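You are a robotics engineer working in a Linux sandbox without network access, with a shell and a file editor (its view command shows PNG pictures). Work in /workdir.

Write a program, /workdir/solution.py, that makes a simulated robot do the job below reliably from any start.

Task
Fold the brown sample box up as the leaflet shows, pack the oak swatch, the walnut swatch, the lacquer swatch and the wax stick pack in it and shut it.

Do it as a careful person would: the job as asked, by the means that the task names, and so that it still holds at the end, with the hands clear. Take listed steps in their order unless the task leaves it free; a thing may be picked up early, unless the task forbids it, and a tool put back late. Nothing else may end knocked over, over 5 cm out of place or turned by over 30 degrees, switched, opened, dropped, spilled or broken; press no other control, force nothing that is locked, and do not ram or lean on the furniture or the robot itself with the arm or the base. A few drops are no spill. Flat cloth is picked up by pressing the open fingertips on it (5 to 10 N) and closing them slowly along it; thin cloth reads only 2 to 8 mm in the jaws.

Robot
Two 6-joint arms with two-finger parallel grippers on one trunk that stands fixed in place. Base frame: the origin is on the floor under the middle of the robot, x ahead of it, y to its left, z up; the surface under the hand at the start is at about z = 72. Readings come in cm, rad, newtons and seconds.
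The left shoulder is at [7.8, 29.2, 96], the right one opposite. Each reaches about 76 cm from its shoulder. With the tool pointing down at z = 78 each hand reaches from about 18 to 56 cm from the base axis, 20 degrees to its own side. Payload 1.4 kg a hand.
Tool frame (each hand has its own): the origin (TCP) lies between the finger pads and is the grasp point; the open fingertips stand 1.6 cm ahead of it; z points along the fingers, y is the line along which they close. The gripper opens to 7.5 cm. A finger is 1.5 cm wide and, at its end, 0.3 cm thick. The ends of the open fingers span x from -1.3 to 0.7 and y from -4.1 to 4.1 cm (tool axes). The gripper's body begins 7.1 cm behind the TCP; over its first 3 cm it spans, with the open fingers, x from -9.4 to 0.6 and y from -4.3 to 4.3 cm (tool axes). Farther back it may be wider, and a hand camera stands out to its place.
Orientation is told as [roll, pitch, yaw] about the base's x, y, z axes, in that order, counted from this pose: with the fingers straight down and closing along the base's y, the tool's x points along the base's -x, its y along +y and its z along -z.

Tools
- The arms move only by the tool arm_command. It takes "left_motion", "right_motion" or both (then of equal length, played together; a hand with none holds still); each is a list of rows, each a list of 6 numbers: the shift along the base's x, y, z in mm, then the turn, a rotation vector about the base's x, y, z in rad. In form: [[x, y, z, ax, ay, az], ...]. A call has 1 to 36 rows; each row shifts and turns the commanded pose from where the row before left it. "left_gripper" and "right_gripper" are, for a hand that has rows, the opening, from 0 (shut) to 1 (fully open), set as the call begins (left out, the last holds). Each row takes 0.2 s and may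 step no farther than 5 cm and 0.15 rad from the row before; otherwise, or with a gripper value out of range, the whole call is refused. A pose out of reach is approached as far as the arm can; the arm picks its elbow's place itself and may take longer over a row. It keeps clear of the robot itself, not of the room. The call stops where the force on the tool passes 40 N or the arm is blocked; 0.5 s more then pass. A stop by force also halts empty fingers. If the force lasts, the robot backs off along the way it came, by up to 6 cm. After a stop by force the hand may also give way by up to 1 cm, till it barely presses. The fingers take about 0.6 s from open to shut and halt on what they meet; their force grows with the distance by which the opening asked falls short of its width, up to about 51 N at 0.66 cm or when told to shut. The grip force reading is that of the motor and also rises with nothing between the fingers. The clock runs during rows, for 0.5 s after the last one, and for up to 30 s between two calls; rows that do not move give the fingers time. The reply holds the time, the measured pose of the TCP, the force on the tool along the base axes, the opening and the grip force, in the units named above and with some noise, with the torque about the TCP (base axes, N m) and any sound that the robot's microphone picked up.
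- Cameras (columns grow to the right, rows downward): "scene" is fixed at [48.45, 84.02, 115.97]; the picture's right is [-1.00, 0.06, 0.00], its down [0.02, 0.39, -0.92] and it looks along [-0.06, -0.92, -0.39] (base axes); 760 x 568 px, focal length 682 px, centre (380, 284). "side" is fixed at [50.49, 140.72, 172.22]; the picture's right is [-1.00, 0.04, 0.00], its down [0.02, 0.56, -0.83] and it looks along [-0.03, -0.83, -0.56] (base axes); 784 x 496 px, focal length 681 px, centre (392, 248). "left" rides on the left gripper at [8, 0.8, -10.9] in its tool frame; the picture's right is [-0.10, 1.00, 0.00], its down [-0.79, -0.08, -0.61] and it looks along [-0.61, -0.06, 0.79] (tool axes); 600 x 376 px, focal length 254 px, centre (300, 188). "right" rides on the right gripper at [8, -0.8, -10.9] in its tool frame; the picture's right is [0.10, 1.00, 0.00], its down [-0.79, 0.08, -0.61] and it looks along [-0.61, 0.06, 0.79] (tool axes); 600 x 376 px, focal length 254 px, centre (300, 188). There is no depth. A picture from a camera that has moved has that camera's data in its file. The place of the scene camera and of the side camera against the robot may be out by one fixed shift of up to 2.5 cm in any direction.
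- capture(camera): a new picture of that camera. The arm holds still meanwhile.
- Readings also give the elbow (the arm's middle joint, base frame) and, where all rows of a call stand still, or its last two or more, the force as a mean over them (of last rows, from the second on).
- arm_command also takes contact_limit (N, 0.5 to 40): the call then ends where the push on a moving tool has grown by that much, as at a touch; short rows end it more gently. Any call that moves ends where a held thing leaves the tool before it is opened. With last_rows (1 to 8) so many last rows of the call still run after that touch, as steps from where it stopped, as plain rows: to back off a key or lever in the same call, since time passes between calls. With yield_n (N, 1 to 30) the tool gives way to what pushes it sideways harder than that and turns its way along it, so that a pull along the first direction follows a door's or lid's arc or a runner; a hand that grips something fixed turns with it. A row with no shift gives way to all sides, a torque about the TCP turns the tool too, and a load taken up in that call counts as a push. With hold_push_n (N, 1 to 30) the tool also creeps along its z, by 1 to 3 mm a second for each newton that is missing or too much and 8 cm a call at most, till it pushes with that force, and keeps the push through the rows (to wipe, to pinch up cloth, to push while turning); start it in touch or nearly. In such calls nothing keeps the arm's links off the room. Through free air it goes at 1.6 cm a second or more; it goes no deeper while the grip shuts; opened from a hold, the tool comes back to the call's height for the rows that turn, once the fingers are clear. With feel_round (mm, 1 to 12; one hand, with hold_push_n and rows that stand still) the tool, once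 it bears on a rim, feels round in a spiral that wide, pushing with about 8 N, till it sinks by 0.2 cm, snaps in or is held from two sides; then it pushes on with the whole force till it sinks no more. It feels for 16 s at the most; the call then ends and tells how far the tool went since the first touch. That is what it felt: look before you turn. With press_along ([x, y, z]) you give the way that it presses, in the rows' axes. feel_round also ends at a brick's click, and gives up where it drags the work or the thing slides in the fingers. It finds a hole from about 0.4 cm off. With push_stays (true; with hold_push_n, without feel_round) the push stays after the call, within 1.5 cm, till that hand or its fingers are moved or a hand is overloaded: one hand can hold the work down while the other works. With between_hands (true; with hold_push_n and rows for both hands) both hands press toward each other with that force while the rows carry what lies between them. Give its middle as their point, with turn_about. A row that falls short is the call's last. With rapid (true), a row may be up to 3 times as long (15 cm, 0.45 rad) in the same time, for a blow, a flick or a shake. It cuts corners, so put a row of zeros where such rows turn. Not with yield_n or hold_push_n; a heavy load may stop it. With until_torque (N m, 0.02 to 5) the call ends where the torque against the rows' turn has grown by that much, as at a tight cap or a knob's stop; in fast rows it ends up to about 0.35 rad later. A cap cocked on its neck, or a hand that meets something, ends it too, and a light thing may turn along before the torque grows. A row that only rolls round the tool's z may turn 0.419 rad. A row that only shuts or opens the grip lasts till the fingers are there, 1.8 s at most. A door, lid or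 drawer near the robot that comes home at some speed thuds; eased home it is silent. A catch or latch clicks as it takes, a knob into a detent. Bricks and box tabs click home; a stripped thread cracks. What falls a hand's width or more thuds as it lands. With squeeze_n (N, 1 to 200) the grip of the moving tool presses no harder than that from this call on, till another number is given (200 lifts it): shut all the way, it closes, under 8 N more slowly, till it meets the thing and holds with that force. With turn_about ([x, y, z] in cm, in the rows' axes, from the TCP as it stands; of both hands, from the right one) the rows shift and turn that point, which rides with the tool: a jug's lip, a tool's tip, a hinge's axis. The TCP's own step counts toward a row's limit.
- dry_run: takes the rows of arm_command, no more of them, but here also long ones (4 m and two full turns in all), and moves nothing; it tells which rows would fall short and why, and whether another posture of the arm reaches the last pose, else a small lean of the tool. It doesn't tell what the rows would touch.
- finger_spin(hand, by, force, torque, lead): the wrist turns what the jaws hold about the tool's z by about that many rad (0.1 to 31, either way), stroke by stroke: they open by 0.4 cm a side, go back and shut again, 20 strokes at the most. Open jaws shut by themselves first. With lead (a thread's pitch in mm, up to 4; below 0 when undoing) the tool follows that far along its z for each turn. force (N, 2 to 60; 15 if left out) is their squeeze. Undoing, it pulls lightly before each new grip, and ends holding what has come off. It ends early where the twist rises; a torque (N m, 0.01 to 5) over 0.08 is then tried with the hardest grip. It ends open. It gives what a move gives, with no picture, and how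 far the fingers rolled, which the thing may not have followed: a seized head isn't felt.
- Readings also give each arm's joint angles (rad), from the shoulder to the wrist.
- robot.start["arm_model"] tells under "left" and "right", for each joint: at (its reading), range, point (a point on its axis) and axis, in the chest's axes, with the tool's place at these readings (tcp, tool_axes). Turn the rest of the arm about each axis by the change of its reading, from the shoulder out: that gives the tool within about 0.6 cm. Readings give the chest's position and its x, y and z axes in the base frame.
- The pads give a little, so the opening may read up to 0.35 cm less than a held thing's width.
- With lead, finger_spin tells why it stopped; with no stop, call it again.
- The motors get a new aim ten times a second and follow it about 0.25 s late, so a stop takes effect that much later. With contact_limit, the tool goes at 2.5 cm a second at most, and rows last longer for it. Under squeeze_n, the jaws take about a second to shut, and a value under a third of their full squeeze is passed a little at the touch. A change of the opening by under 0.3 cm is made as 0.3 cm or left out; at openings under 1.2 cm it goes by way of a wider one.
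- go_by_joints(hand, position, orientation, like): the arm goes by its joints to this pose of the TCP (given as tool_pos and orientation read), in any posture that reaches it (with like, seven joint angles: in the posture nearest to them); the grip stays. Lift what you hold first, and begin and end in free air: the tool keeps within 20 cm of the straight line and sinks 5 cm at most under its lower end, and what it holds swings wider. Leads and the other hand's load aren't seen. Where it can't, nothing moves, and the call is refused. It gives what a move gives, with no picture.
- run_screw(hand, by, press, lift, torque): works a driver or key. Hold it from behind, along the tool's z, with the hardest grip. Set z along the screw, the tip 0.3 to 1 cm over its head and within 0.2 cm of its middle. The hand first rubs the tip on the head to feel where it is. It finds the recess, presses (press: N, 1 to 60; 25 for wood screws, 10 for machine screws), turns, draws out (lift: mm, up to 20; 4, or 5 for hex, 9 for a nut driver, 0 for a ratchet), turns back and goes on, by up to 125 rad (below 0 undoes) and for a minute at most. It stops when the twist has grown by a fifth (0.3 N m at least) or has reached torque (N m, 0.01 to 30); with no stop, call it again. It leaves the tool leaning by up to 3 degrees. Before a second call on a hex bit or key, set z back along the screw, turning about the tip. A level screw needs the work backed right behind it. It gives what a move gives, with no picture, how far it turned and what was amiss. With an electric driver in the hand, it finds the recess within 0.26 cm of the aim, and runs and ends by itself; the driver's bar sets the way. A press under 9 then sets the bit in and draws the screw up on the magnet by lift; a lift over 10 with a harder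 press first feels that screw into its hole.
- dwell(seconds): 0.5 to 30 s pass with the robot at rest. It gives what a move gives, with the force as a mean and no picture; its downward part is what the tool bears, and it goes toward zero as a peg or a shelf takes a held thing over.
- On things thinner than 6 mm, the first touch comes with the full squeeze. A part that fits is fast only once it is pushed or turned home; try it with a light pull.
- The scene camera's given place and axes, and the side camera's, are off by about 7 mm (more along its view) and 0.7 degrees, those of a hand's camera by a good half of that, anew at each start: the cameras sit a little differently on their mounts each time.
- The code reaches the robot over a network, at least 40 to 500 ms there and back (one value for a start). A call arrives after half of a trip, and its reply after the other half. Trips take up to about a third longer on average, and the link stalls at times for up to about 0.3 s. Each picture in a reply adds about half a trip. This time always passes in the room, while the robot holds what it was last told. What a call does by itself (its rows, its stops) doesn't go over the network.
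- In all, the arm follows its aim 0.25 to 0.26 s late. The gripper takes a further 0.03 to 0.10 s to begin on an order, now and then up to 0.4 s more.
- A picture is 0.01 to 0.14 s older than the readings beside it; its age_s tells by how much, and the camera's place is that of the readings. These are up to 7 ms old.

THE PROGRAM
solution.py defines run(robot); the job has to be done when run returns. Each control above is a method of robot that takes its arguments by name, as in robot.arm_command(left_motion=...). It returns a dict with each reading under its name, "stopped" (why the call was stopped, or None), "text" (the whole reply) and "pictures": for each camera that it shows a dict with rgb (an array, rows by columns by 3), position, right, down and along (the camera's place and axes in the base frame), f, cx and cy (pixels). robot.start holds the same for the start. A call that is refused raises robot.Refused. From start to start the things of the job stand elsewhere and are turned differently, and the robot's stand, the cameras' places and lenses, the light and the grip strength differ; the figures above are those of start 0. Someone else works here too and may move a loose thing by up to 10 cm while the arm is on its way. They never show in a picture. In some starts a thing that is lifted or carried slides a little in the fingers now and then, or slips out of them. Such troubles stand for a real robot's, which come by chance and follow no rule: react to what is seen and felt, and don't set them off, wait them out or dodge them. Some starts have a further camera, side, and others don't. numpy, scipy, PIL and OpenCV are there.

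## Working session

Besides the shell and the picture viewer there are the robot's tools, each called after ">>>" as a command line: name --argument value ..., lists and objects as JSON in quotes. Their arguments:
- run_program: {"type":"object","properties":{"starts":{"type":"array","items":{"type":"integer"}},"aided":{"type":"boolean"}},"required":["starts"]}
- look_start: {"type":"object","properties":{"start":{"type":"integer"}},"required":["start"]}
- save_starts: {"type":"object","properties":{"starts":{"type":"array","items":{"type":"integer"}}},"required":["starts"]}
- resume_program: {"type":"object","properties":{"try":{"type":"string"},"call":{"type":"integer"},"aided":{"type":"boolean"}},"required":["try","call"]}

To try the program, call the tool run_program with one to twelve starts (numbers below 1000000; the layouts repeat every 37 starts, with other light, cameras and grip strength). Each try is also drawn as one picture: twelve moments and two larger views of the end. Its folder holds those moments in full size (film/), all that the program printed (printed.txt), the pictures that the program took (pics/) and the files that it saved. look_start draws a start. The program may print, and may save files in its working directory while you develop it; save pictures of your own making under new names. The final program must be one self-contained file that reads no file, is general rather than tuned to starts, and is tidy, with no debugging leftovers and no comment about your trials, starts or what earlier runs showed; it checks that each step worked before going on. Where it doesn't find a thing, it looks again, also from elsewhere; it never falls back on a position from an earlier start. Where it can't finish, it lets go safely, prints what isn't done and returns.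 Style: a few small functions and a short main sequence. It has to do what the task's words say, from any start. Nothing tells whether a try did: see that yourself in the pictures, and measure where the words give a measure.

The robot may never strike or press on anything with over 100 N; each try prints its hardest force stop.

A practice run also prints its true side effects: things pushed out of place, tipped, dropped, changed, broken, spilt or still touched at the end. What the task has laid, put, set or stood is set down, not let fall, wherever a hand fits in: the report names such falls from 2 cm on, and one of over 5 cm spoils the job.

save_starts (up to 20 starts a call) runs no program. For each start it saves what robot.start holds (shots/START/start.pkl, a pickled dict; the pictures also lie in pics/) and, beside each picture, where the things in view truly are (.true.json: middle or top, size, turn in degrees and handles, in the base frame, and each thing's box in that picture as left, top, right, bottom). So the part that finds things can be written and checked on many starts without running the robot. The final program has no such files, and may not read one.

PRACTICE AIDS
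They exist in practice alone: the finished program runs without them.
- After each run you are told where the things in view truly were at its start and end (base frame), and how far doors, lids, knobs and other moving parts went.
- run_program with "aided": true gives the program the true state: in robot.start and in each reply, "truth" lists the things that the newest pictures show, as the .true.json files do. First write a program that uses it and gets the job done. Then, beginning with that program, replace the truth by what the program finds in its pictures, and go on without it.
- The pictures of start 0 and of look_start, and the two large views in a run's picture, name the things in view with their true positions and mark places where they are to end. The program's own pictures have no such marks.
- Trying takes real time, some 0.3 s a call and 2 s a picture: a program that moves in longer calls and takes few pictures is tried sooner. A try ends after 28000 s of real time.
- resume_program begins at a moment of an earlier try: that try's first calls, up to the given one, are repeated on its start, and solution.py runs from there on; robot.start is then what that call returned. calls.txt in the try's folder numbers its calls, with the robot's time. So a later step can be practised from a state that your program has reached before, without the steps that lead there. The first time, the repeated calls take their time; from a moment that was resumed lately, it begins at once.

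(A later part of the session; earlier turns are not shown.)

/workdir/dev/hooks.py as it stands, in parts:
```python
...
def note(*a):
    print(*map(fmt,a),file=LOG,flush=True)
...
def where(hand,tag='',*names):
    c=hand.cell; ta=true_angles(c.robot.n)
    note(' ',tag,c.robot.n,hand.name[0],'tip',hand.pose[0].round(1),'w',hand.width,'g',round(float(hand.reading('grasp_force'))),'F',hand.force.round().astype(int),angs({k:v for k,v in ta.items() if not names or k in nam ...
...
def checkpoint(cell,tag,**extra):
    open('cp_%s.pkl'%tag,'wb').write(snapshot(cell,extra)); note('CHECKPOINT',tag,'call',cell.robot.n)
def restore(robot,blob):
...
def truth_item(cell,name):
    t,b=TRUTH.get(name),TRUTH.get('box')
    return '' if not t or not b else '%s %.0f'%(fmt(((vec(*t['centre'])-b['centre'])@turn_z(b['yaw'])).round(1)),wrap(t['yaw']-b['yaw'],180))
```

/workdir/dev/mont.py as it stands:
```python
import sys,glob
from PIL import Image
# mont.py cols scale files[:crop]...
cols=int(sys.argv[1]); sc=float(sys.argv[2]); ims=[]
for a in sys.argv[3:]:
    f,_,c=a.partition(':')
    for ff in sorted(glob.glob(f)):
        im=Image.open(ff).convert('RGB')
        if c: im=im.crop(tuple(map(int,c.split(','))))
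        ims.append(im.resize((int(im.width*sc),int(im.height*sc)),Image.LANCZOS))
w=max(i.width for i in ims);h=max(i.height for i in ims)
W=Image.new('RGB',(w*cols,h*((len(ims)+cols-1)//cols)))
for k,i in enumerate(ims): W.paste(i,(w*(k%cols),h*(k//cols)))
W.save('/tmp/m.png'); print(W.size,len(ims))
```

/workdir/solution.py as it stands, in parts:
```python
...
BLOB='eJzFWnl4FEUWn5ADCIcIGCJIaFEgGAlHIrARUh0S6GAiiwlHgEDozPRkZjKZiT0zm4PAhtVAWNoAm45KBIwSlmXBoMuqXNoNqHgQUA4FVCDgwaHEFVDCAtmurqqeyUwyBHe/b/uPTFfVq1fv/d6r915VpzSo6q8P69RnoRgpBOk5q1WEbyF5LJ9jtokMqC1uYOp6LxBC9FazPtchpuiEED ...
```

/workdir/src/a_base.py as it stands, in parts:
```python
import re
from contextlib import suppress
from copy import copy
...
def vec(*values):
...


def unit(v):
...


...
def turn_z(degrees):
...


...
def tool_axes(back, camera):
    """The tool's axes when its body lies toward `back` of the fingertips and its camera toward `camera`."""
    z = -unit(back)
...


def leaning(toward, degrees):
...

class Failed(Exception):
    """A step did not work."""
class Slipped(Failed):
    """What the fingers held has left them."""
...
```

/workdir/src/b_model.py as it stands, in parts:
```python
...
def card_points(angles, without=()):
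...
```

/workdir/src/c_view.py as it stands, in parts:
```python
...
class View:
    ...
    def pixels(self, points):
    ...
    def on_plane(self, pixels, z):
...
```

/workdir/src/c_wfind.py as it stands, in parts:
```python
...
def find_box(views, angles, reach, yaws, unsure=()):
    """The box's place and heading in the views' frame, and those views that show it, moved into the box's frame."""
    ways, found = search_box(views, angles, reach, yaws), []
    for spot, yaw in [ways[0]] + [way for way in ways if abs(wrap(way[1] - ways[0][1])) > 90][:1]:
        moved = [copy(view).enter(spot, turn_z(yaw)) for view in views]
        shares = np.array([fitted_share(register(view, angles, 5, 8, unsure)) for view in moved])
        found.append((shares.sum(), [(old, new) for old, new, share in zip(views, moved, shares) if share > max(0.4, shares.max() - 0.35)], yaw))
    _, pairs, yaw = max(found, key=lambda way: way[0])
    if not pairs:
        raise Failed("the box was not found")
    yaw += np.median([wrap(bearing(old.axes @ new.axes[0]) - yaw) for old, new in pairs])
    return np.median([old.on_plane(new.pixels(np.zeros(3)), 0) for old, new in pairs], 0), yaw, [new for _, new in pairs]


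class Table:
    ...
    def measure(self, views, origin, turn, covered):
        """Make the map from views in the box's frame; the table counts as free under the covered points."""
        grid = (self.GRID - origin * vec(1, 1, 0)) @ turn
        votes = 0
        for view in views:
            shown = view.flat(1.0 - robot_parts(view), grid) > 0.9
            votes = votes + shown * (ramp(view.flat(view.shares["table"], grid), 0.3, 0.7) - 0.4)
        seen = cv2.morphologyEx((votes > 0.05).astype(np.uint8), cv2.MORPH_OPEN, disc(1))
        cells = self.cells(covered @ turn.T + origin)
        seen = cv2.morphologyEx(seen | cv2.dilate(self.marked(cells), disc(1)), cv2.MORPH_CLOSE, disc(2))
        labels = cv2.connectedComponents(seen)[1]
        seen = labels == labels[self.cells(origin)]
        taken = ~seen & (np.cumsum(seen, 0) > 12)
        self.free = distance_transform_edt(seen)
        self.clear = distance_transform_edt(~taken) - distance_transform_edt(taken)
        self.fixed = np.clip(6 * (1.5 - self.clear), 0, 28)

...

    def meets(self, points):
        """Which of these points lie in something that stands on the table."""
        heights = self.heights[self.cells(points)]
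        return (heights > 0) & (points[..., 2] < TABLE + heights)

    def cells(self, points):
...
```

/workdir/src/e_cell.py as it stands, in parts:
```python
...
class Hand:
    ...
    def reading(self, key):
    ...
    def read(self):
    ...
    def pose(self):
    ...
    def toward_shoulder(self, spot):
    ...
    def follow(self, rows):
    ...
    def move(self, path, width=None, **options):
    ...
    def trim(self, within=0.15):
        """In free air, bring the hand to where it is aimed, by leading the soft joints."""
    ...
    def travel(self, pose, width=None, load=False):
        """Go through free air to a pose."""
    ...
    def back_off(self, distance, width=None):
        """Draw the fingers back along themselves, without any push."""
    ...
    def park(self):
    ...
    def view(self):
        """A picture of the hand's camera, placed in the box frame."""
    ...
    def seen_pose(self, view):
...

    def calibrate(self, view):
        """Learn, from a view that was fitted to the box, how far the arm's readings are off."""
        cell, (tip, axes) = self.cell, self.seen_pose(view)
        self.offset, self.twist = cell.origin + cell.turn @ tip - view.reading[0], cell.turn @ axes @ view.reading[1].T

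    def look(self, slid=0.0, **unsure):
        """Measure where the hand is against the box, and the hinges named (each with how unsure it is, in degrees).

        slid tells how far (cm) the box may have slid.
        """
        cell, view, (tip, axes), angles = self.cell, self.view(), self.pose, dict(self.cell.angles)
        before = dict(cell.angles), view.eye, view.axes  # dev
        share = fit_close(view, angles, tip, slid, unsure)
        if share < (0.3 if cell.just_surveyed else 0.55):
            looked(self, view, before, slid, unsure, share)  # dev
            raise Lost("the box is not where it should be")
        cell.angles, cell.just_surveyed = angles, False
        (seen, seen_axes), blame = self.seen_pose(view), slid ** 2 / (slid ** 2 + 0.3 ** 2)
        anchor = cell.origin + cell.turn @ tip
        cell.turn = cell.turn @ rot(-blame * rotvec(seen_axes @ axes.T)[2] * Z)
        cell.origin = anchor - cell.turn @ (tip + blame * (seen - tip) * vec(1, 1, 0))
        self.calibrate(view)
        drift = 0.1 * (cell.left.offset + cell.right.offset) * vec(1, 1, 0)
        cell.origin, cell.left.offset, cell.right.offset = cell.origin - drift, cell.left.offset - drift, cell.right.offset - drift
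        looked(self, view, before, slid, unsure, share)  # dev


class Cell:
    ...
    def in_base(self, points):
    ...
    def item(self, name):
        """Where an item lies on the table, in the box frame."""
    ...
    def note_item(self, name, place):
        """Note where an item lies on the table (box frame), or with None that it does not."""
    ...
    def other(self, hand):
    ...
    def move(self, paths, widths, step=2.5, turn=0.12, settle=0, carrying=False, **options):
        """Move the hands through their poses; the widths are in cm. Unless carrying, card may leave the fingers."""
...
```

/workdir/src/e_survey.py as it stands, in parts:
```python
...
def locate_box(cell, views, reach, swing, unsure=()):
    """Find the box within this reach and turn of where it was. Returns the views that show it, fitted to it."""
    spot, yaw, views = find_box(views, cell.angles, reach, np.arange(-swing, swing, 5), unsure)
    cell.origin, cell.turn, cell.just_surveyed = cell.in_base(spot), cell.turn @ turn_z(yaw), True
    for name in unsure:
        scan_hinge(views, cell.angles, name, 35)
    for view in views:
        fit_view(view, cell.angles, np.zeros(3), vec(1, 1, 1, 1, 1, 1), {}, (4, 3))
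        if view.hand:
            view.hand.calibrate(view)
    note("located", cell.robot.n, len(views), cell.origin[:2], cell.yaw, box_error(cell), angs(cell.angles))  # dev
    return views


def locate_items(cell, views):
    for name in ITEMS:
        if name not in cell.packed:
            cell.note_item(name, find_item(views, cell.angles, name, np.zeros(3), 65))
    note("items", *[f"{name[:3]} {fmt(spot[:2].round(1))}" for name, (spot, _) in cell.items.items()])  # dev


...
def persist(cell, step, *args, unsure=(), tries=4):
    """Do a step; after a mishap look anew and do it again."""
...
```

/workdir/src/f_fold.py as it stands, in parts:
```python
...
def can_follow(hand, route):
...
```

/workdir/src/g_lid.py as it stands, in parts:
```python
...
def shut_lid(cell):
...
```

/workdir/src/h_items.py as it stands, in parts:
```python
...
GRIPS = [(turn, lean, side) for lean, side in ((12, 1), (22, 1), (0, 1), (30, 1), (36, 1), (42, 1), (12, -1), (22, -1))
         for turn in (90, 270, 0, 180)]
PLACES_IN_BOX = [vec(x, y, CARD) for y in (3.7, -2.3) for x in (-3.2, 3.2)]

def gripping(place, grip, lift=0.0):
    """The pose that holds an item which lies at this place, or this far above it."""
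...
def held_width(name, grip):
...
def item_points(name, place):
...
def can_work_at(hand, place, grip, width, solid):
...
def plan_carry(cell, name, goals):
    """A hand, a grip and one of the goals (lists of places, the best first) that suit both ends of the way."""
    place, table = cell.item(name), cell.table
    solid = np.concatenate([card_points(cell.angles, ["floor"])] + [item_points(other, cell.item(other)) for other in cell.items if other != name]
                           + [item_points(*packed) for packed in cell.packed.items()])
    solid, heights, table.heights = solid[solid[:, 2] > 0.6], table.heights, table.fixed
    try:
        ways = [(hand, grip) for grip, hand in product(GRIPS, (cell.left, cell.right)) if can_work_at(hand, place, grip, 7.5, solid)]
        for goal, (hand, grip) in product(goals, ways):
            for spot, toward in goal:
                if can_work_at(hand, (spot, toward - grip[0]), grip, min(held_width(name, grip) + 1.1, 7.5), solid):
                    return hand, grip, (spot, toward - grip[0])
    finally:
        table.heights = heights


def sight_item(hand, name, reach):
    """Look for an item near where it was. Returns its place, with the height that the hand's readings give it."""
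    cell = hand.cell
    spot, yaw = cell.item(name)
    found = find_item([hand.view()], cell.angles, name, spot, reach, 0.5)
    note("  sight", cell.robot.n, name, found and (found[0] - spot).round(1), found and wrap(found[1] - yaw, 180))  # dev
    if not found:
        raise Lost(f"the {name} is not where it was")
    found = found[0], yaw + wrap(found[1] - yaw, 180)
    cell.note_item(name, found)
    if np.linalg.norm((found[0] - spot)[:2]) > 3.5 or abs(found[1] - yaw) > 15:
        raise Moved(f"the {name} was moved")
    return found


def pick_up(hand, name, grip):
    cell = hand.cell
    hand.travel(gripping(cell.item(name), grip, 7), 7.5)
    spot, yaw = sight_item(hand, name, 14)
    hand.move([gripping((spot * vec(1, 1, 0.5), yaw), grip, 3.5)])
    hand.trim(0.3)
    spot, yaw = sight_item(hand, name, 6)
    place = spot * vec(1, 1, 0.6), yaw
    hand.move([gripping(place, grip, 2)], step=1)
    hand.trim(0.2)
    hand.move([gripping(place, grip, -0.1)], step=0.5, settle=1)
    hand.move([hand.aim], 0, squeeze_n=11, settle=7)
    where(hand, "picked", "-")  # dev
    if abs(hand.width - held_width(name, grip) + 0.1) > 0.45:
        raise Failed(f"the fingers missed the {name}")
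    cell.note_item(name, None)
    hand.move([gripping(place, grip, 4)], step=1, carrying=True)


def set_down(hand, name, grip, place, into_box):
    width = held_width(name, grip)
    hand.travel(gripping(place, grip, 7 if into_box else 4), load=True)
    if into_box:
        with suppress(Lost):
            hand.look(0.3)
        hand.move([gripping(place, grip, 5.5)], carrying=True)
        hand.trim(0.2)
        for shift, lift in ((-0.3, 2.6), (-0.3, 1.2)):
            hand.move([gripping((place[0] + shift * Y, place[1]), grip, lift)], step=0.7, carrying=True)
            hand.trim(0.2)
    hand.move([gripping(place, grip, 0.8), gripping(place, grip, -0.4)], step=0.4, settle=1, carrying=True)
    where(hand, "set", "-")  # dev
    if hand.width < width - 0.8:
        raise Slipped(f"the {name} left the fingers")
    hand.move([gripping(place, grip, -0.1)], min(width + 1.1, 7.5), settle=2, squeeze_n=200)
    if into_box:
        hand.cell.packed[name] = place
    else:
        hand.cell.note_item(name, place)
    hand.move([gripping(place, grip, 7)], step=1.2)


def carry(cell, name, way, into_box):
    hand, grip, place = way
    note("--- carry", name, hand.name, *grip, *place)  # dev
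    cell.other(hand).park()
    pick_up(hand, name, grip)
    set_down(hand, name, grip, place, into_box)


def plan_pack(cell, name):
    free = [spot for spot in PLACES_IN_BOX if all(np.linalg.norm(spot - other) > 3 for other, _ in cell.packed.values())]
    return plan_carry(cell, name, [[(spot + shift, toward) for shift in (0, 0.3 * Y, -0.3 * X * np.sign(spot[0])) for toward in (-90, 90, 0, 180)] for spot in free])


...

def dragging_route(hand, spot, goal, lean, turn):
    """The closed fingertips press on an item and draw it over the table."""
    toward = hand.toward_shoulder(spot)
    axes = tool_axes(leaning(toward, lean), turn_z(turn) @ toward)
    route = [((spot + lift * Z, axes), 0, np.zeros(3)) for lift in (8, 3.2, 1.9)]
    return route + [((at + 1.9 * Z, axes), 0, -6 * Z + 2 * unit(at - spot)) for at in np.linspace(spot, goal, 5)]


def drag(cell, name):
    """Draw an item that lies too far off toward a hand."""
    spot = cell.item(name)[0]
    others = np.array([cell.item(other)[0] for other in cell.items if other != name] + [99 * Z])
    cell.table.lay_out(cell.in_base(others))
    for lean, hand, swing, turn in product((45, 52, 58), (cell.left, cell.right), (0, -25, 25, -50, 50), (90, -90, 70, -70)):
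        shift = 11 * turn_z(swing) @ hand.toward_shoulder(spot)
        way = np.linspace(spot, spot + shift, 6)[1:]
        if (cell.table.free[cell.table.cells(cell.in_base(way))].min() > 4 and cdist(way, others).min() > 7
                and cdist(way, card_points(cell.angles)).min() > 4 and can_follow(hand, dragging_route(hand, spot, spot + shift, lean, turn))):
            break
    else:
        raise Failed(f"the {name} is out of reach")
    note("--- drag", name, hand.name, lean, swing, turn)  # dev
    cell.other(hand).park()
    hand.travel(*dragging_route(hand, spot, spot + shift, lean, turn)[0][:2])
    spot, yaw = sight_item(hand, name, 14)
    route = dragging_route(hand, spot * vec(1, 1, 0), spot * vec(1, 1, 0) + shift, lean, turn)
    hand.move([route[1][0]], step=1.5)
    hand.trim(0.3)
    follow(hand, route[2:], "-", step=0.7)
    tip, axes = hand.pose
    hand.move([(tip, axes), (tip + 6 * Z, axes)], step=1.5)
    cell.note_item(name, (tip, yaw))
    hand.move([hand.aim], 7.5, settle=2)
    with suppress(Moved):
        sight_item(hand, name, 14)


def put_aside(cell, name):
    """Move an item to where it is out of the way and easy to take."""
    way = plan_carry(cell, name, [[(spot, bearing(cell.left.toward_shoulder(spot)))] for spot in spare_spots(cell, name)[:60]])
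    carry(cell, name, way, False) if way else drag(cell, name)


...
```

```bash
cd /workdir
python3 - <<'E'
s=open('src/c_wfind.py').read()
s=s.replace("    return np.median([old.on_plane(new.pixels(np.zeros(3)), 0) for old, new in pairs], 0), yaw, [new for _, new in pairs]",
"    return np.median([old.eye - turn_z(yaw) @ new.eye for old, new in pairs], 0) * vec(1, 1, 0), yaw, [new for _, new in pairs]")
open('src/c_wfind.py','w').write(s)
s=open('src/e_survey.py').read()
s=s.replace('''        if view.hand:
            view.hand.calibrate(view)
''','')
s=s.replace('''    locate_items(cell, views)
    covered''','''    for view in views:
        if view.hand:
            view.hand.twist = view.hand.errors(view)[1]
    locate_items(cell, views)
    covered''')
open('src/e_survey.py','w').write(s)
s=open('src/e_cell.py').read()
old=s[s.index('    def calibrate'):s.index('    def look(')]
new='''    def errors(self, view):
        """The offset and the twist of the arm's readings, from a view that was fitted to the box."""
        tip, axes = self.seen_pose(view)
        return self.cell.in_base(tip) - view.reading[0], self.cell.turn @ axes @ view.reading[1].T

'''
s=s.replace(old,new).replace("        self.calibrate(view)\n","        self.offset, self.twist = self.errors(view)\n")
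open('src/e_cell.py','w').write(s)
s=open('src/h_items.py').read()
s=s.replace("for y in (3.7, -2.3) for x","for y in (3.3, -2.6) for x")
old=s[s.index('def set_down'):s.index('def carry(')]
new='''def set_down(hand, name, grip, place, into_box):
    """Lower the held item to a place; in the box, slide it on toward the back, to leave room for the lid's flap."""
    width = held_width(name, grip)
    hand.travel(gripping(place, grip, 7 if into_box else 4), load=True)
    if into_box:
        with suppress(Lost):
            hand.look(0.3)
        for lift in (5.5, 2.8):
            hand.move([gripping(place, grip, lift)], step=0.8, carrying=True)
            hand.trim(0.25)
        hand.move([gripping(place, grip, 0.6)], step=0.5, settle=1, carrying=True)
        place = place[0] + 1.3 * Y, place[1]
    hand.move([gripping(place, grip, 0.6), gripping(place, grip, -0.5)], step=0.4, settle=1, carrying=True)
    where(hand, "set", "-")  # dev
    if hand.width < width - 0.8:
        raise Slipped(f"the {name} left the fingers")
    hand.move([gripping(place, grip, -0.1)], min(width + 1.1, 7.5), settle=2, squeeze_n=200)
    if into_box:
        hand.cell.packed[name] = place[0] - 0.3 * Y * (place[0][1] > 0), place[1]
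    else:
        hand.cell.note_item(name, place)
    tip, axes = hand.aim
    hand.move([(tip + 2.5 * Z - 0.8 * Y * into_box, axes), (tip + 7 * Z - 1.3 * Y * into_box, axes)], step=1.2)


'''
s=s.replace(old,new)
s=s.replace("product((45, 52, 58), (cell.left","product((54, 46), (cell.left")
s=s.replace('''    follow(hand, route[2:], "-", step=0.7)
''','''    for part in route[2:]:
        with suppress(Failed):
            follow(hand, [part], "-", step=0.7)
''')
s=s.replace("np.linalg.norm(spot - other) > 3 for","np.linalg.norm(spot - other) > 3.5 for")
open('src/h_items.py','w').write(s)
E
cat > dev/x12.py <<'E'
def job(robot):
    cell=restore(robot,BLOB); L,R=cell.left,cell.right
    L.offset=vec(-.9,-.4,0); R.offset=vec(.2,-1.,-.5)
    persist(cell,pack,'lacquer swatch',tries=2); note('PACKED',truth_item(cell,'lacquer swatch'))
    checkpoint(cell,'packed')
    shut_lid(cell)
E
dev/cp 055 911; dev/go x12.py 17 cp.pkl
```

```text
/workdir/runs/055_start17
--- drag lacquer swatch left 54 0 90
--- carry lacquer swatch left 270 22 1 [3.2,-2.6,0.3] -360
  hazards left 1
PACKED [-38.1,-28.6,0.8] -88
CHECKPOINT packed call 938
--- arrange lid (40, -13) -180
--- steer sideR right 11 3 0 -1
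--- shut right 3 15 90 -90 sideR -3.5 -47 -1
END front=90 top=79 fearR=90 sideR=91 inner=179 fearL=90 sideL=89 back=32 wingR=93 tuck=104 wingL=93

4.3s
```

>>> resume_program --try "055_start17" --call 911 --aided true

```text
start 17: the program ran to its end; ended at 1967 s after 44 calls; force stops 0; side effects: none; picture: runs/056_start17/film.png
truly, at the start (base frame, cm): brown sample box middle [38.3, -12.4, 72.1], turned -134.0 degrees; oak swatch middle [55.4, 20.8, 72.9], turned 96.0 degrees; brown sample box inside top [38.4, -12.6, 72.3], turned -134.0 degrees; walnut swatch middle [44.4, 15.7, 72.9], turned 167.0 degrees; lacquer swatch middle [75.2, 20.5, 72.9], turned 99.0 degrees; wax stick pack middle [66.4, 8.3, 72.9], turned 107.0 degrees; brown sample box front wall middle [31.1, -5.4, 72.1], turned to -0.0 degrees (shut 90.0, open 0.0); brown sample box wall top middle [29.2, -3.6, 72.1], turned to -0.0 degrees (shut 90.0, open 0.0); brown sample box right front ear middle [23.3, -13.2, 72.1], turned to -0.0 degrees (shut 90.0, open 0.0); brown sample box right side middle [30.6, -20.3, 72.1], turned to 0.0 degrees (shut 90.0, open 0.0); brown sample box inner wall middle [27.3, -1.7, 72.1], turned to 0.0 degrees (shut 90.0, open 0.0); brown sample box left front ear middle [38.6, 2.6, 72.1], turned to -0.0 degrees (shut 90.0, open 0.0); brown sample box left side middle [46.0, -4.5, 72.1], turned to 0.0 degrees (shut 90.0, open 0.0); brown sample box back wall middle [45.5, -19.4, 72.1], turned to -0.0 degrees (shut 90.0, open 0.0); brown sample box right back ear middle [37.8, -27.3, 72.1], turned to 0.0 degrees (shut 90.0, open 0.0); brown sample box left back ear middle [53.1, -11.5, 72.1], turned to 0.0 degrees (shut 90.0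, open 0.0)
truly, at the end (base frame, cm): brown sample box middle [40.9, -12.5, 72.1], turned -173.0 degrees; oak swatch middle [38.4, -16.3, 73.2], turned 7.0 degrees; brown sample box inside top [40.9, -12.6, 72.3], turned -173.0 degrees; walnut swatch middle [44.7, -15.3, 73.2], turned 6.0 degrees; lacquer swatch middle [68.6, 19.6, 72.9], turned 90.0 degrees; wax stick pack middle [43.8, -10.1, 74.2], turned 8.0 degrees; brown sample box right lid wing middle [34.9, -30.4, 80.1], turned to 92.7 degrees (shut 90.0, open 0.0); leaflet middle [81.5, 0.3, 85.3], turned -134.0 degrees; brown sample box lid flap middle [43.6, -34.8, 83.5], turned to 103.5 degrees (shut 90.0, open 0.0); brown sample box lid middle [43.0, -30.1, 78.4], turned to -0.2 degrees (shut 90.0, open 0.0); brown sample box right back ear middle [35.9, -20.5, 74.4], turned to 87.9 degrees (shut 90.0, open 0.0); brown sample box left lid wing middle [51.0, -28.5, 80.1], turned to 93.4 degrees (shut 90.0, open 0.0); brown sample box back wall middle [42.1, -22.1, 73.4], turned to 31.9 degrees (shut 90.0, open 0.0); brown sample box right side middle [32.4, -13.5, 74.5], turned to 91.3 degrees (shut 90.0, open 0.0); brown sample box left back ear middle [47.8, -19.3, 74.5], turned to 83.5 degrees (shut 90.0, open 0.0); brown sample box left side middle [49.6, -11.4, 74.5], turned to 88.8 degrees (shut 90.0, open 0.0)
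truly, parts that move: brown sample box front wall turns from 90 (shut) to 0 (open) degrees: -0 at the start, -0 to 89.5 on the way, 89.5 at the end; brown sample box wall top turns from 90 (shut) to 0 (open) degrees: -0 at the start, -0 to 79.4 on the way, 79.4 at the end; brown sample box right front ear turns from 90 (shut) to 0 (open) degrees: -0 at the start, -0 to -0 on the way, -0 at the end; brown sample box right side turns from 90 (shut) to 0 (open) degrees: 0 at the start, 0 to 91.3 on the way, 91.3 at the end; brown sample box inner wall turns from 90 (shut) to 0 (open) degrees: 0 at the start, 0 to 99.5 on the way, 99.5 at the end; brown sample box left front ear turns from 90 (shut) to 0 (open) degrees: -0 at the start, -0 to -0 on the way, -0 at the end; brown sample box left side turns from 90 (shut) to 0 (open) degrees: 0 at the start, 0 to 88.8 on the way, 88.8 at the end; brown sample box back wall turns from 90 (shut) to 0 (open) degrees: -0 at the start, -0 to 31.9 on the way, 31.9 at the end
```

```bash
cd /workdir; dev/log
```

```text
--- drag lacquer swatch left 54 0 90
  sight 914 lacquer swatch [0.3,2.4,-0.8] -0.74
  route 920 l tip [-37.1,-27.0,1.6] w 0.0 g 38 F [0,-1,1]  boxerr [-0.3,0.2] -1.5
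  route 921 l tip [-36.5,-27.0,0.7] w 0.0 g 38 F [0,0,6]  boxerr [-0.3,0.2] -1.5
  route 922 l tip [-33.1,-27.9,-1.1] w 0.0 g 39 F [-4,1,2]  boxerr [-0.3,0.2] -1.5
  route 923 l tip [-30.2,-28.6,-1.1] w 0.0 g 38 F [-5,2,3]  boxerr [-0.3,0.2] -1.5
  route 924 l tip [-27.4,-29.4,-1.0] w 0.0 g 38 F [-4,2,1]  boxerr [-0.3,0.2] -1.5
  route 925 l tip [-24.8,-30.0,-1.1] w 0.0 g 38 F [-3,1,2]  boxerr [-0.3,0.2] -1.5
  sight 928 lacquer swatch None None
!!! FAILED 928 pack lacquer swatch the lacquer swatch is not where it was
resync left [-2.07,-0.24,-1.59]
located 939 5 [41.81,-12.89] -172.6 boxerr [0.9,-0.5] -0.4 front=90 top=80 inner=179 back=32 lid=-2 tuck=104 sideR=91 fearR=90 wingR=93 sideL=89 fearL=90 wingL=93
items lac [75.2,21.1]
--- drag lacquer swatch left 54 0 90
  sight 942 lacquer swatch [1.5,1.3,-0.7] 0.0
  route 945 l tip [-35.7,-28.0,1.6] w 0.0 g 38 F [-2,1,-1]  boxerr [0.9,-0.5] -0.4
  route 946 l tip [-35.4,-28.1,0.7] w 0.0 g 38 F [4,0,7]  boxerr [0.9,-0.5] -0.4
  route 947 l tip [-31.3,-28.8,-1.0] w 0.0 g 38 F [0,0,5]  boxerr [0.9,-0.5] -0.4
  route 948 l tip [-29.2,-29.4,-1.0] w 0.0 g 37 F [-3,1,3]  boxerr [0.9,-0.5] -0.4
  route 949 l tip [-26.3,-30.0,-1.0] w 0.0 g 37 F [-6,2,2]  boxerr [0.9,-0.5] -0.4
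  route 950 l tip [-23.4,-30.9,-1.0] w 0.0 g 38 F [-4,1,2]  boxerr [0.9,-0.5] -0.4
  sight 953 lacquer swatch [-5.7,3.2,-0.7] -5.34
--- carry lacquer swatch left 270 42 1 [3.2,-2.6,0.3] -360
  sight 955 lacquer swatch None None
!!! FAILED 955 pack lacquer swatch the lacquer swatch is not where it was
Traceback (most recent call last):
  File "solution.py", line 1821, in run
    try: job(robot)
  File "solution.py", line 1832, in job
    persist(cell,pack,'lacquer swatch',tries=2); note('PACKED',truth_item(cell,'lacquer swatch'))
  File "solution.py", line 1042, in persist
    return step(cell, *args)
  File "solution.py", line 1737, in pack
    return carry(cell, name, way, True)
  File "solution.py", line 1666, in carry
    pick_up(hand, name, grip)
  File "solution.py", line 1621, in pick_up
    spot, yaw = sight_item(hand, name, 14)
  File "solution.py", line 1610, in sight_item
    raise Lost(f"the {name} is not where it was")
<run_path>.Lost: the lacquer swatch is not where it was

END wingR=93 sideR=91 tuck=104 top=79 inner=179 front=90 back=32 wingL=93 sideL=89 fearR=90 fearL=90
```

```bash
cd /workdir; ls runs/056_start17/pics/*.png | xargs -n1 basename | tr '\n' ' '; P=runs/056_start17/pics; python3 dev/mont.py 3 1 $(ls $P/*_left.png | sort -V | awk 'NR<=2||NR>=5')
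```

```text
1012_left.png 1017_left.png 1018_right.png 1021_left.png 1022_right.png 1023_scene.png 1026_left.png 1037_left.png 1039_left.png 995_scene.png 998_left.png (1800, 752) 5
```

View /tmp/m.png

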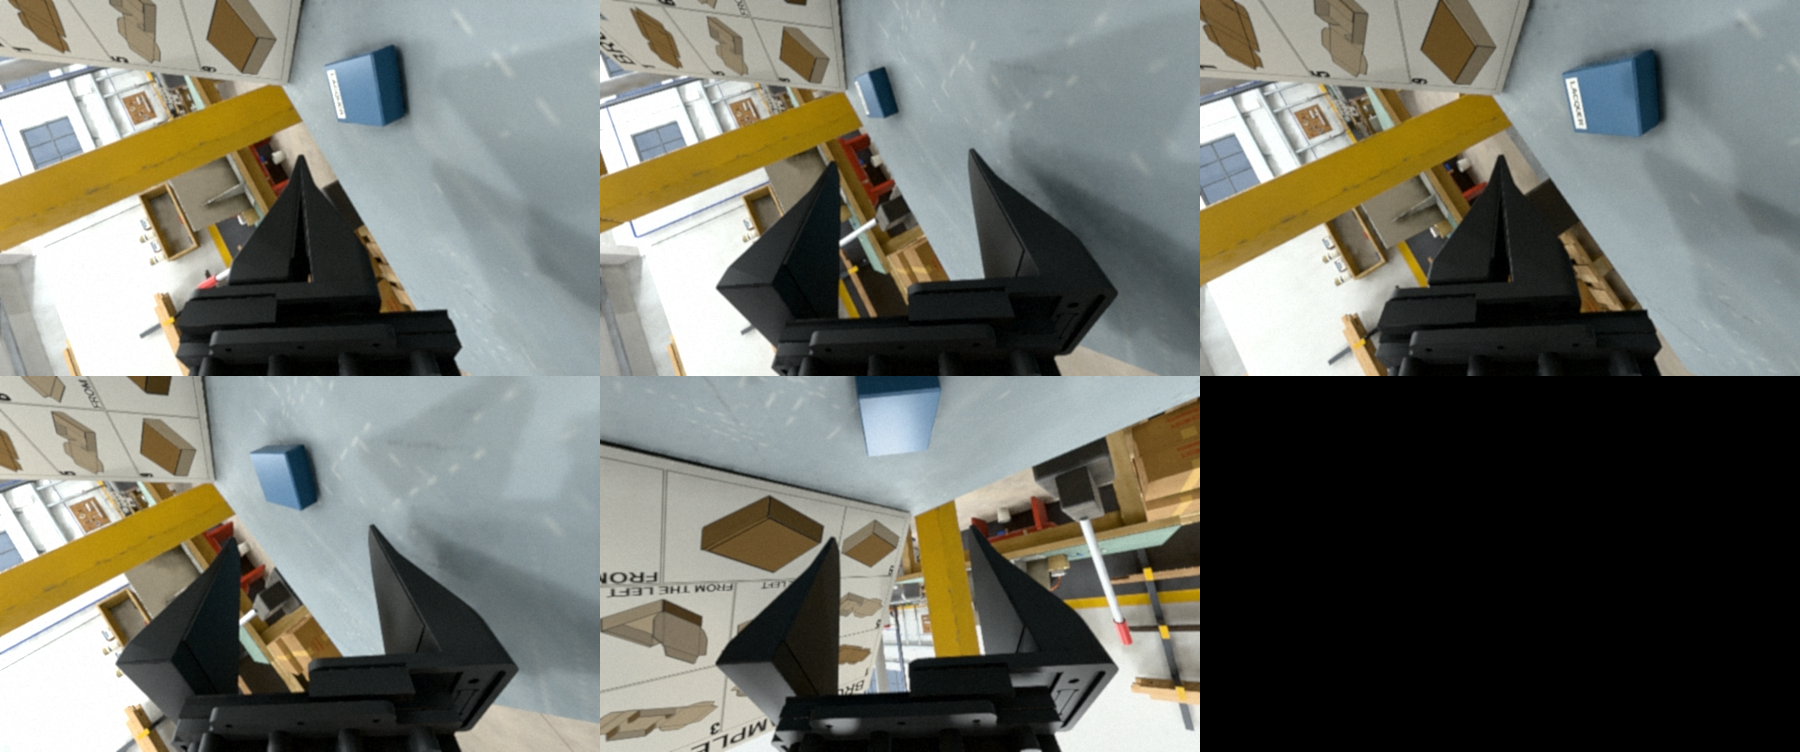

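```bash
cd /workdir; python3 - <<'E'
s=open('src/h_items.py').read()
old=s[s.index('def pick_up'):s.index('def set_down')]
new='''def close_in(hand, name, pose_at, width):
    """Bring the hand near its pose at an item, looking twice on the way. Returns the item's place."""
    def backed(place, back, up):
        tip, axes = pose_at(place)
        return tip - back * axes[:, 2] + up * Z, axes

    hand.travel(backed(hand.cell.item(name), 4.5, 3), width)
    spot, yaw = sight_item(hand, name, 14)
    hand.move([backed((spot * vec(1, 1, 0.6), yaw), 2, 1.8)], step=1.5)
    hand.trim(0.3)
    spot, yaw = sight_item(hand, name, 6)
    return spot * vec(1, 1, 0.8), yaw


def pick_up(hand, name, grip):
    place = close_in(hand, name, partial(gripping, grip=grip), 7.5)
    hand.move([gripping(place, grip, 1.8)], step=0.8)
    hand.trim(0.2)
    hand.move([gripping(place, grip, -0.1)], step=0.5, settle=1)
    hand.move([hand.aim], 0, squeeze_n=11, settle=7)
    where(hand, "picked", "-")  # dev
    if abs(hand.width - held_width(name, grip) + 0.1) > 0.45:
        raise Failed(f"the fingers missed the {name}")
    hand.cell.note_item(name, None)
    hand.move([gripping(place, grip, 4)], step=1, carrying=True)


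'''
s=s.replace(old,new)
old=s[s.index('def dragging_route'):s.index('def put_aside')]
new='''def dragging_route(hand, spot, shift, lean, turn):
    """The closed fingertips press on the far half of an item and draw it over the table."""
    toward, top = hand.toward_shoulder(spot), spot + 1.9 * Z - 1.1 * unit(shift)
    axes = tool_axes(leaning(toward, lean), turn_z(turn) @ toward)
    route = [((top + lift * Z, axes), 0, np.zeros(3)) for lift in (3, 1, 0)]
    return route + [((at, axes), 0, -6 * Z + 1.5 * unit(at - top)) for at in np.linspace(top, top + shift, 4)]


def plan_drag(cell, name):
    spot = cell.item(name)[0]
    others = np.array([cell.item(other)[0] for other in cell.items if other != name] + [99 * Z])
    for lean, hand, swing, turn in product((52, 45), (cell.left, cell.right), (0, -25, 25, -50, 50), (90, -90, 70, -70)):
        shift = 11 * turn_z(swing) @ hand.toward_shoulder(spot)
        way = np.linspace(spot, spot + shift, 6)[1:]
        if (cell.table.free[cell.table.cells(cell.in_base(way))].min() > 4 and cdist(way, others).min() > 7
                and cdist(way, card_points(cell.angles)).min() > 4 and can_follow(hand, dragging_route(hand, spot, shift, lean, turn))):
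            return hand, (shift, lean, turn)
    raise Failed(f"the {name} is out of reach")


def drag(cell, name):
    """Draw an item that lies too far off toward a hand."""
    with cell.table.ignoring_items():
        hand, how = plan_drag(cell, name)
    note("--- drag", name, hand.name, *how)  # dev
    cell.other(hand).park()
    spot, yaw = close_in(hand, name, lambda place: dragging_route(hand, place[0], *how)[2][0], 0)
    route = dragging_route(hand, spot, *how)
    hand.move([route[1][0]], step=0.8)
    hand.trim(0.3)
    for part in route[2:]:
        with suppress(Failed):
            follow(hand, [part], "-", step=0.7)
    hand.move([hand.pose, (hand.pose[0] + 2 * Z, hand.pose[1])], step=1.5)
    cell.note_item(name, (spot + how[0], yaw))
    hand.back_off(5, 7.5)
    with suppress(Moved):
        sight_item(hand, name, 16)


'''
s=s.replace(old,new)
old=s[s.index('    place, table = cell.item(name), cell.table'):s.index('def sight_item')]
new='''    solid = np.concatenate([card_points(cell.angles, ["floor"])] + [item_points(*packed) for packed in cell.packed.items()]
                           + [item_points(other, cell.item(other)) for other in cell.items if other != name])
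    solid = solid[solid[:, 2] > 0.6]
    with cell.table.ignoring_items():
        ways = [(hand, grip) for grip, hand in product(GRIPS, (cell.left, cell.right)) if can_work_at(hand, cell.item(name), grip, 7.5, solid)]
        for goal, (hand, grip) in product(goals, ways):
            for spot, toward in goal:
                if can_work_at(hand, (spot, toward - grip[0]), grip, min(held_width(name, grip) + 1.1, 7.5), solid):
                    return hand, grip, (spot, toward - grip[0])


'''
s=s.replace(old,new)
open('src/h_items.py','w').write(s)
s=open('src/c_wfind.py').read()
s=s.replace('''    def meets(self, points):''','''    @contextmanager
    def ignoring_items(self):
        heights, self.heights = self.heights, self.fixed
        try:
            yield
        finally:
            self.heights = heights

    def meets(self, points):''')
open('src/c_wfind.py','w').write(s)
s=open('src/a_base.py').read()
s=s.replace("import suppress","import contextmanager, suppress"); open('src/a_base.py','w').write(s)
E
sed -i 's/^    L.offset=.*/    R.offset=vec(.2,-1.,-.5); cell.origin=vec(40.8,-12.6,72); cell.items["lacquer swatch"]=(vec(68.6,19.6,72),90)/' dev/x12.py; dev/cp 056 953; dev/go x12.py 17 cp.pkl
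```

```text
/workdir/runs/056_start17
--- drag lacquer swatch left [10.53,-3.18,0.0] 52 90
--- carry lacquer swatch left 90 22 1 [3.2,-2.6,0.3] -180
PACKED [-31.4,-28.5,0.8] 83
CHECKPOINT packed call 977
--- arrange lid (40, -13) -180
--- steer sideR right 11 3 0 -1
--- shut right 3 15 90 -90 sideR -3.5 -47 -1
END front=90 top=79 fearR=90 sideR=91 inner=179 fearL=90 sideL=89 back=32 wingR=93 tuck=104 wingL=93

4.4s
```

>>> resume_program --try "056_start17" --call 953 --aided true

```text
start 17: the program ran to its end; ended at 2029 s after 44 calls; force stops 0; side effects: none; picture: runs/057_start17/film.png
truly, at the start (base frame, cm): brown sample box middle [38.3, -12.4, 72.1], turned -134.0 degrees; oak swatch middle [55.4, 20.8, 72.9], turned 96.0 degrees; brown sample box inside top [38.4, -12.6, 72.3], turned -134.0 degrees; walnut swatch middle [44.4, 15.7, 72.9], turned 167.0 degrees; lacquer swatch middle [75.2, 20.5, 72.9], turned 99.0 degrees; wax stick pack middle [66.4, 8.3, 72.9], turned 107.0 degrees; brown sample box front wall middle [31.1, -5.4, 72.1], turned to -0.0 degrees (shut 90.0, open 0.0); brown sample box wall top middle [29.2, -3.6, 72.1], turned to -0.0 degrees (shut 90.0, open 0.0); brown sample box right front ear middle [23.3, -13.2, 72.1], turned to -0.0 degrees (shut 90.0, open 0.0); brown sample box right side middle [30.6, -20.3, 72.1], turned to 0.0 degrees (shut 90.0, open 0.0); brown sample box inner wall middle [27.3, -1.7, 72.1], turned to 0.0 degrees (shut 90.0, open 0.0); brown sample box left front ear middle [38.6, 2.6, 72.1], turned to -0.0 degrees (shut 90.0, open 0.0); brown sample box left side middle [46.0, -4.5, 72.1], turned to 0.0 degrees (shut 90.0, open 0.0); brown sample box back wall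 middle [45.5, -19.4, 72.1], turned to -0.0 degrees (shut 90.0, open 0.0); brown sample box right back ear middle [37.8, -27.3, 72.1], turned to 0.0 degrees (shut 90.0, open 0.0); brown sample box left back ear middle [53.1, -11.5, 72.1], turned to 0.0 degrees (shut 90.0, open 0.0)
truly, at the end (base frame, cm): brown sample box middle [40.9, -12.5, 72.1], turned -173.0 degrees; oak swatch middle [38.4, -16.3, 73.2], turned 7.0 degrees; brown sample box inside top [40.9, -12.6, 72.3], turned -173.0 degrees; walnut swatch middle [44.7, -15.3, 73.2], turned 6.0 degrees; lacquer swatch middle [67.6, 19.6, 72.9], turned 89.0 degrees; wax stick pack middle [43.8, -10.1, 74.2], turned 8.0 degrees; brown sample box right lid wing middle [34.9, -30.4, 80.1], turned to 92.7 degrees (shut 90.0, open 0.0); brown sample box lid flap middle [43.6, -34.8, 83.5], turned to 103.5 degrees (shut 90.0, open 0.0); leaflet middle [81.5, 0.3, 85.3], turned -134.0 degrees; brown sample box lid middle [43.0, -30.1, 78.4], turned to -0.2 degrees (shut 90.0, open 0.0); brown sample box right back ear middle [35.9, -20.5, 74.4], turned to 87.9 degrees (shut 90.0, open 0.0); brown sample box left lid wing middle [51.0, -28.5, 80.1], turned to 93.4 degrees (shut 90.0, open 0.0); brown sample box right side middle [32.4, -13.5, 74.5], turned to 91.3 degrees (shut 90.0, open 0.0); brown sample box back wall middle [42.1, -22.1, 73.4], turned to 31.9 degrees (shut 90.0, open 0.0); brown sample box wall top middle [40.1, -5.2, 76.9], turned to 79.4 degrees (shut 90.0, open 0.0); brown sample box front wall middle [40.0, -4.8, 74.5], turned to 89.5 degrees (shut 90.0, open 0.0)
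truly, parts that move: brown sample box front wall turns from 90 (shut) to 0 (open) degrees: -0 at the start, -0 to 89.5 on the way, 89.5 at the end; brown sample box wall top turns from 90 (shut) to 0 (open) degrees: -0 at the start, -0 to 79.4 on the way, 79.4 at the end; brown sample box right front ear turns from 90 (shut) to 0 (open) degrees: -0 at the start, -0 to -0 on the way, -0 at the end; brown sample box right side turns from 90 (shut) to 0 (open) degrees: 0 at the start, 0 to 91.3 on the way, 91.3 at the end; brown sample box inner wall turns from 90 (shut) to 0 (open) degrees: 0 at the start, 0 to 99.5 on the way, 99.5 at the end; brown sample box left front ear turns from 90 (shut) to 0 (open) degrees: -0 at the start, -0 to -0 on the way, -0 at the end; brown sample box left side turns from 90 (shut) to 0 (open) degrees: 0 at the start, 0 to 88.8 on the way, 88.8 at the end; brown sample box back wall turns from 90 (shut) to 0 (open) degrees: -0 at the start, -0 to 31.9 on the way, 31.9 at the end
```

```bash
cd /workdir; dev/log
```

```text
--- drag lacquer swatch left [10.53,-3.18,0.0] 52 90
  sight 955 lacquer swatch [1.3,1.0,-0.7] 1.34
  sight 958 lacquer swatch [-0.1,0.0,-0.8] 1.8
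  route 960 l tip [-31.5,-27.0,1.0] w 0.0 g 34 F [1,0,0]  boxerr [-0.1,-0.1] -0.4
  route 961 l tip [-31.4,-27.2,0.7] w 0.0 g 35 F [2,-1,7]  boxerr [-0.1,-0.1] -0.4
  route 962 l tip [-27.5,-27.9,0.5] w 0.0 g 34 F [3,1,8]  boxerr [-0.1,-0.1] -0.4
  route 963 l tip [-23.2,-29.3,-1.0] w 0.0 g 34 F [-5,2,2]  boxerr [-0.1,-0.1] -0.4
  route 964 l tip [-19.7,-30.4,-1.0] w 0.0 g 34 F [-3,2,3]  boxerr [-0.1,-0.1] -0.4
  sight 967 lacquer swatch [-9.2,2.8,-0.7] 0.84
--- carry lacquer swatch left 90 42 1 [3.2,-2.6,0.3] -180
  sight 969 lacquer swatch None None
!!! FAILED 969 pack lacquer swatch the lacquer swatch is not where it was
located 980 5 [41.66,-12.74] -172.48 boxerr [0.7,-0.3] -0.5 front=90 top=80 inner=179 back=32 lid=-2 tuck=104 sideR=91 fearR=90 wingR=93 sideL=89 fearL=90 wingL=93
items lac [68.6,20.1]
--- drag lacquer swatch left [10.55,-3.12,0.0] 52 90
  sight 983 lacquer swatch [1.7,1.4,-0.7] -0.04
  sight 986 lacquer swatch [-0.0,0.1,-0.8] 1.7
  route 988 l tip [-30.5,-27.3,1.2] w 0.0 g 37 F [0,0,0]  boxerr [0.7,-0.3] -0.5
  route 989 l tip [-30.2,-27.4,0.7] w 0.0 g 37 F [2,-1,6]  boxerr [0.7,-0.3] -0.5
  route 990 l tip [-27.0,-28.2,0.7] w 0.0 g 36 F [-1,0,6]  boxerr [0.7,-0.3] -0.5
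  route 991 l tip [-22.2,-29.6,-1.0] w 0.0 g 37 F [-3,0,3]  boxerr [0.7,-0.3] -0.5
  route 992 l tip [-18.4,-30.7,-1.1] w 0.0 g 37 F [-2,1,2]  boxerr [0.7,-0.3] -0.5
  sight 995 lacquer swatch [-8.8,2.8,-0.6] 1.41
--- carry lacquer swatch left 270 36 1 [3.2,-2.6,0.3] -360
  sight 997 lacquer swatch None None
!!! FAILED 997 pack lacquer swatch the lacquer swatch is not where it was
y", line 1835, in run
    try: job(robot)
  File "solution.py", line 1846, in job
    persist(cell,pack,'lacquer swatch',tries=2); note('PACKED',truth_item(cell,'lacquer swatch'))
  File "solution.py", line 1050, in persist
    return step(cell, *args)
  File "solution.py", line 1751, in pack
    return carry(cell, name, way, True)
  File "solution.py", line 1679, in carry
    pick_up(hand, name, grip)
  File "solution.py", line 1638, in pick_up
    place = close_in(hand, name, partial(gripping, grip=grip), 7.5)
  File "solution.py", line 1630, in close_in
    spot, yaw = sight_item(hand, name, 14)
  File "solution.py", line 1615, in sight_item
    raise Lost(f"the {name} is not where it was")
<run_path>.Lost: the lacquer swatch is not where it was

END wingR=93 tuck=104 wingL=93 back=32 sideR=91 front=90 top=79 inner=179 sideL=89 fearR=90 fearL=90
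```

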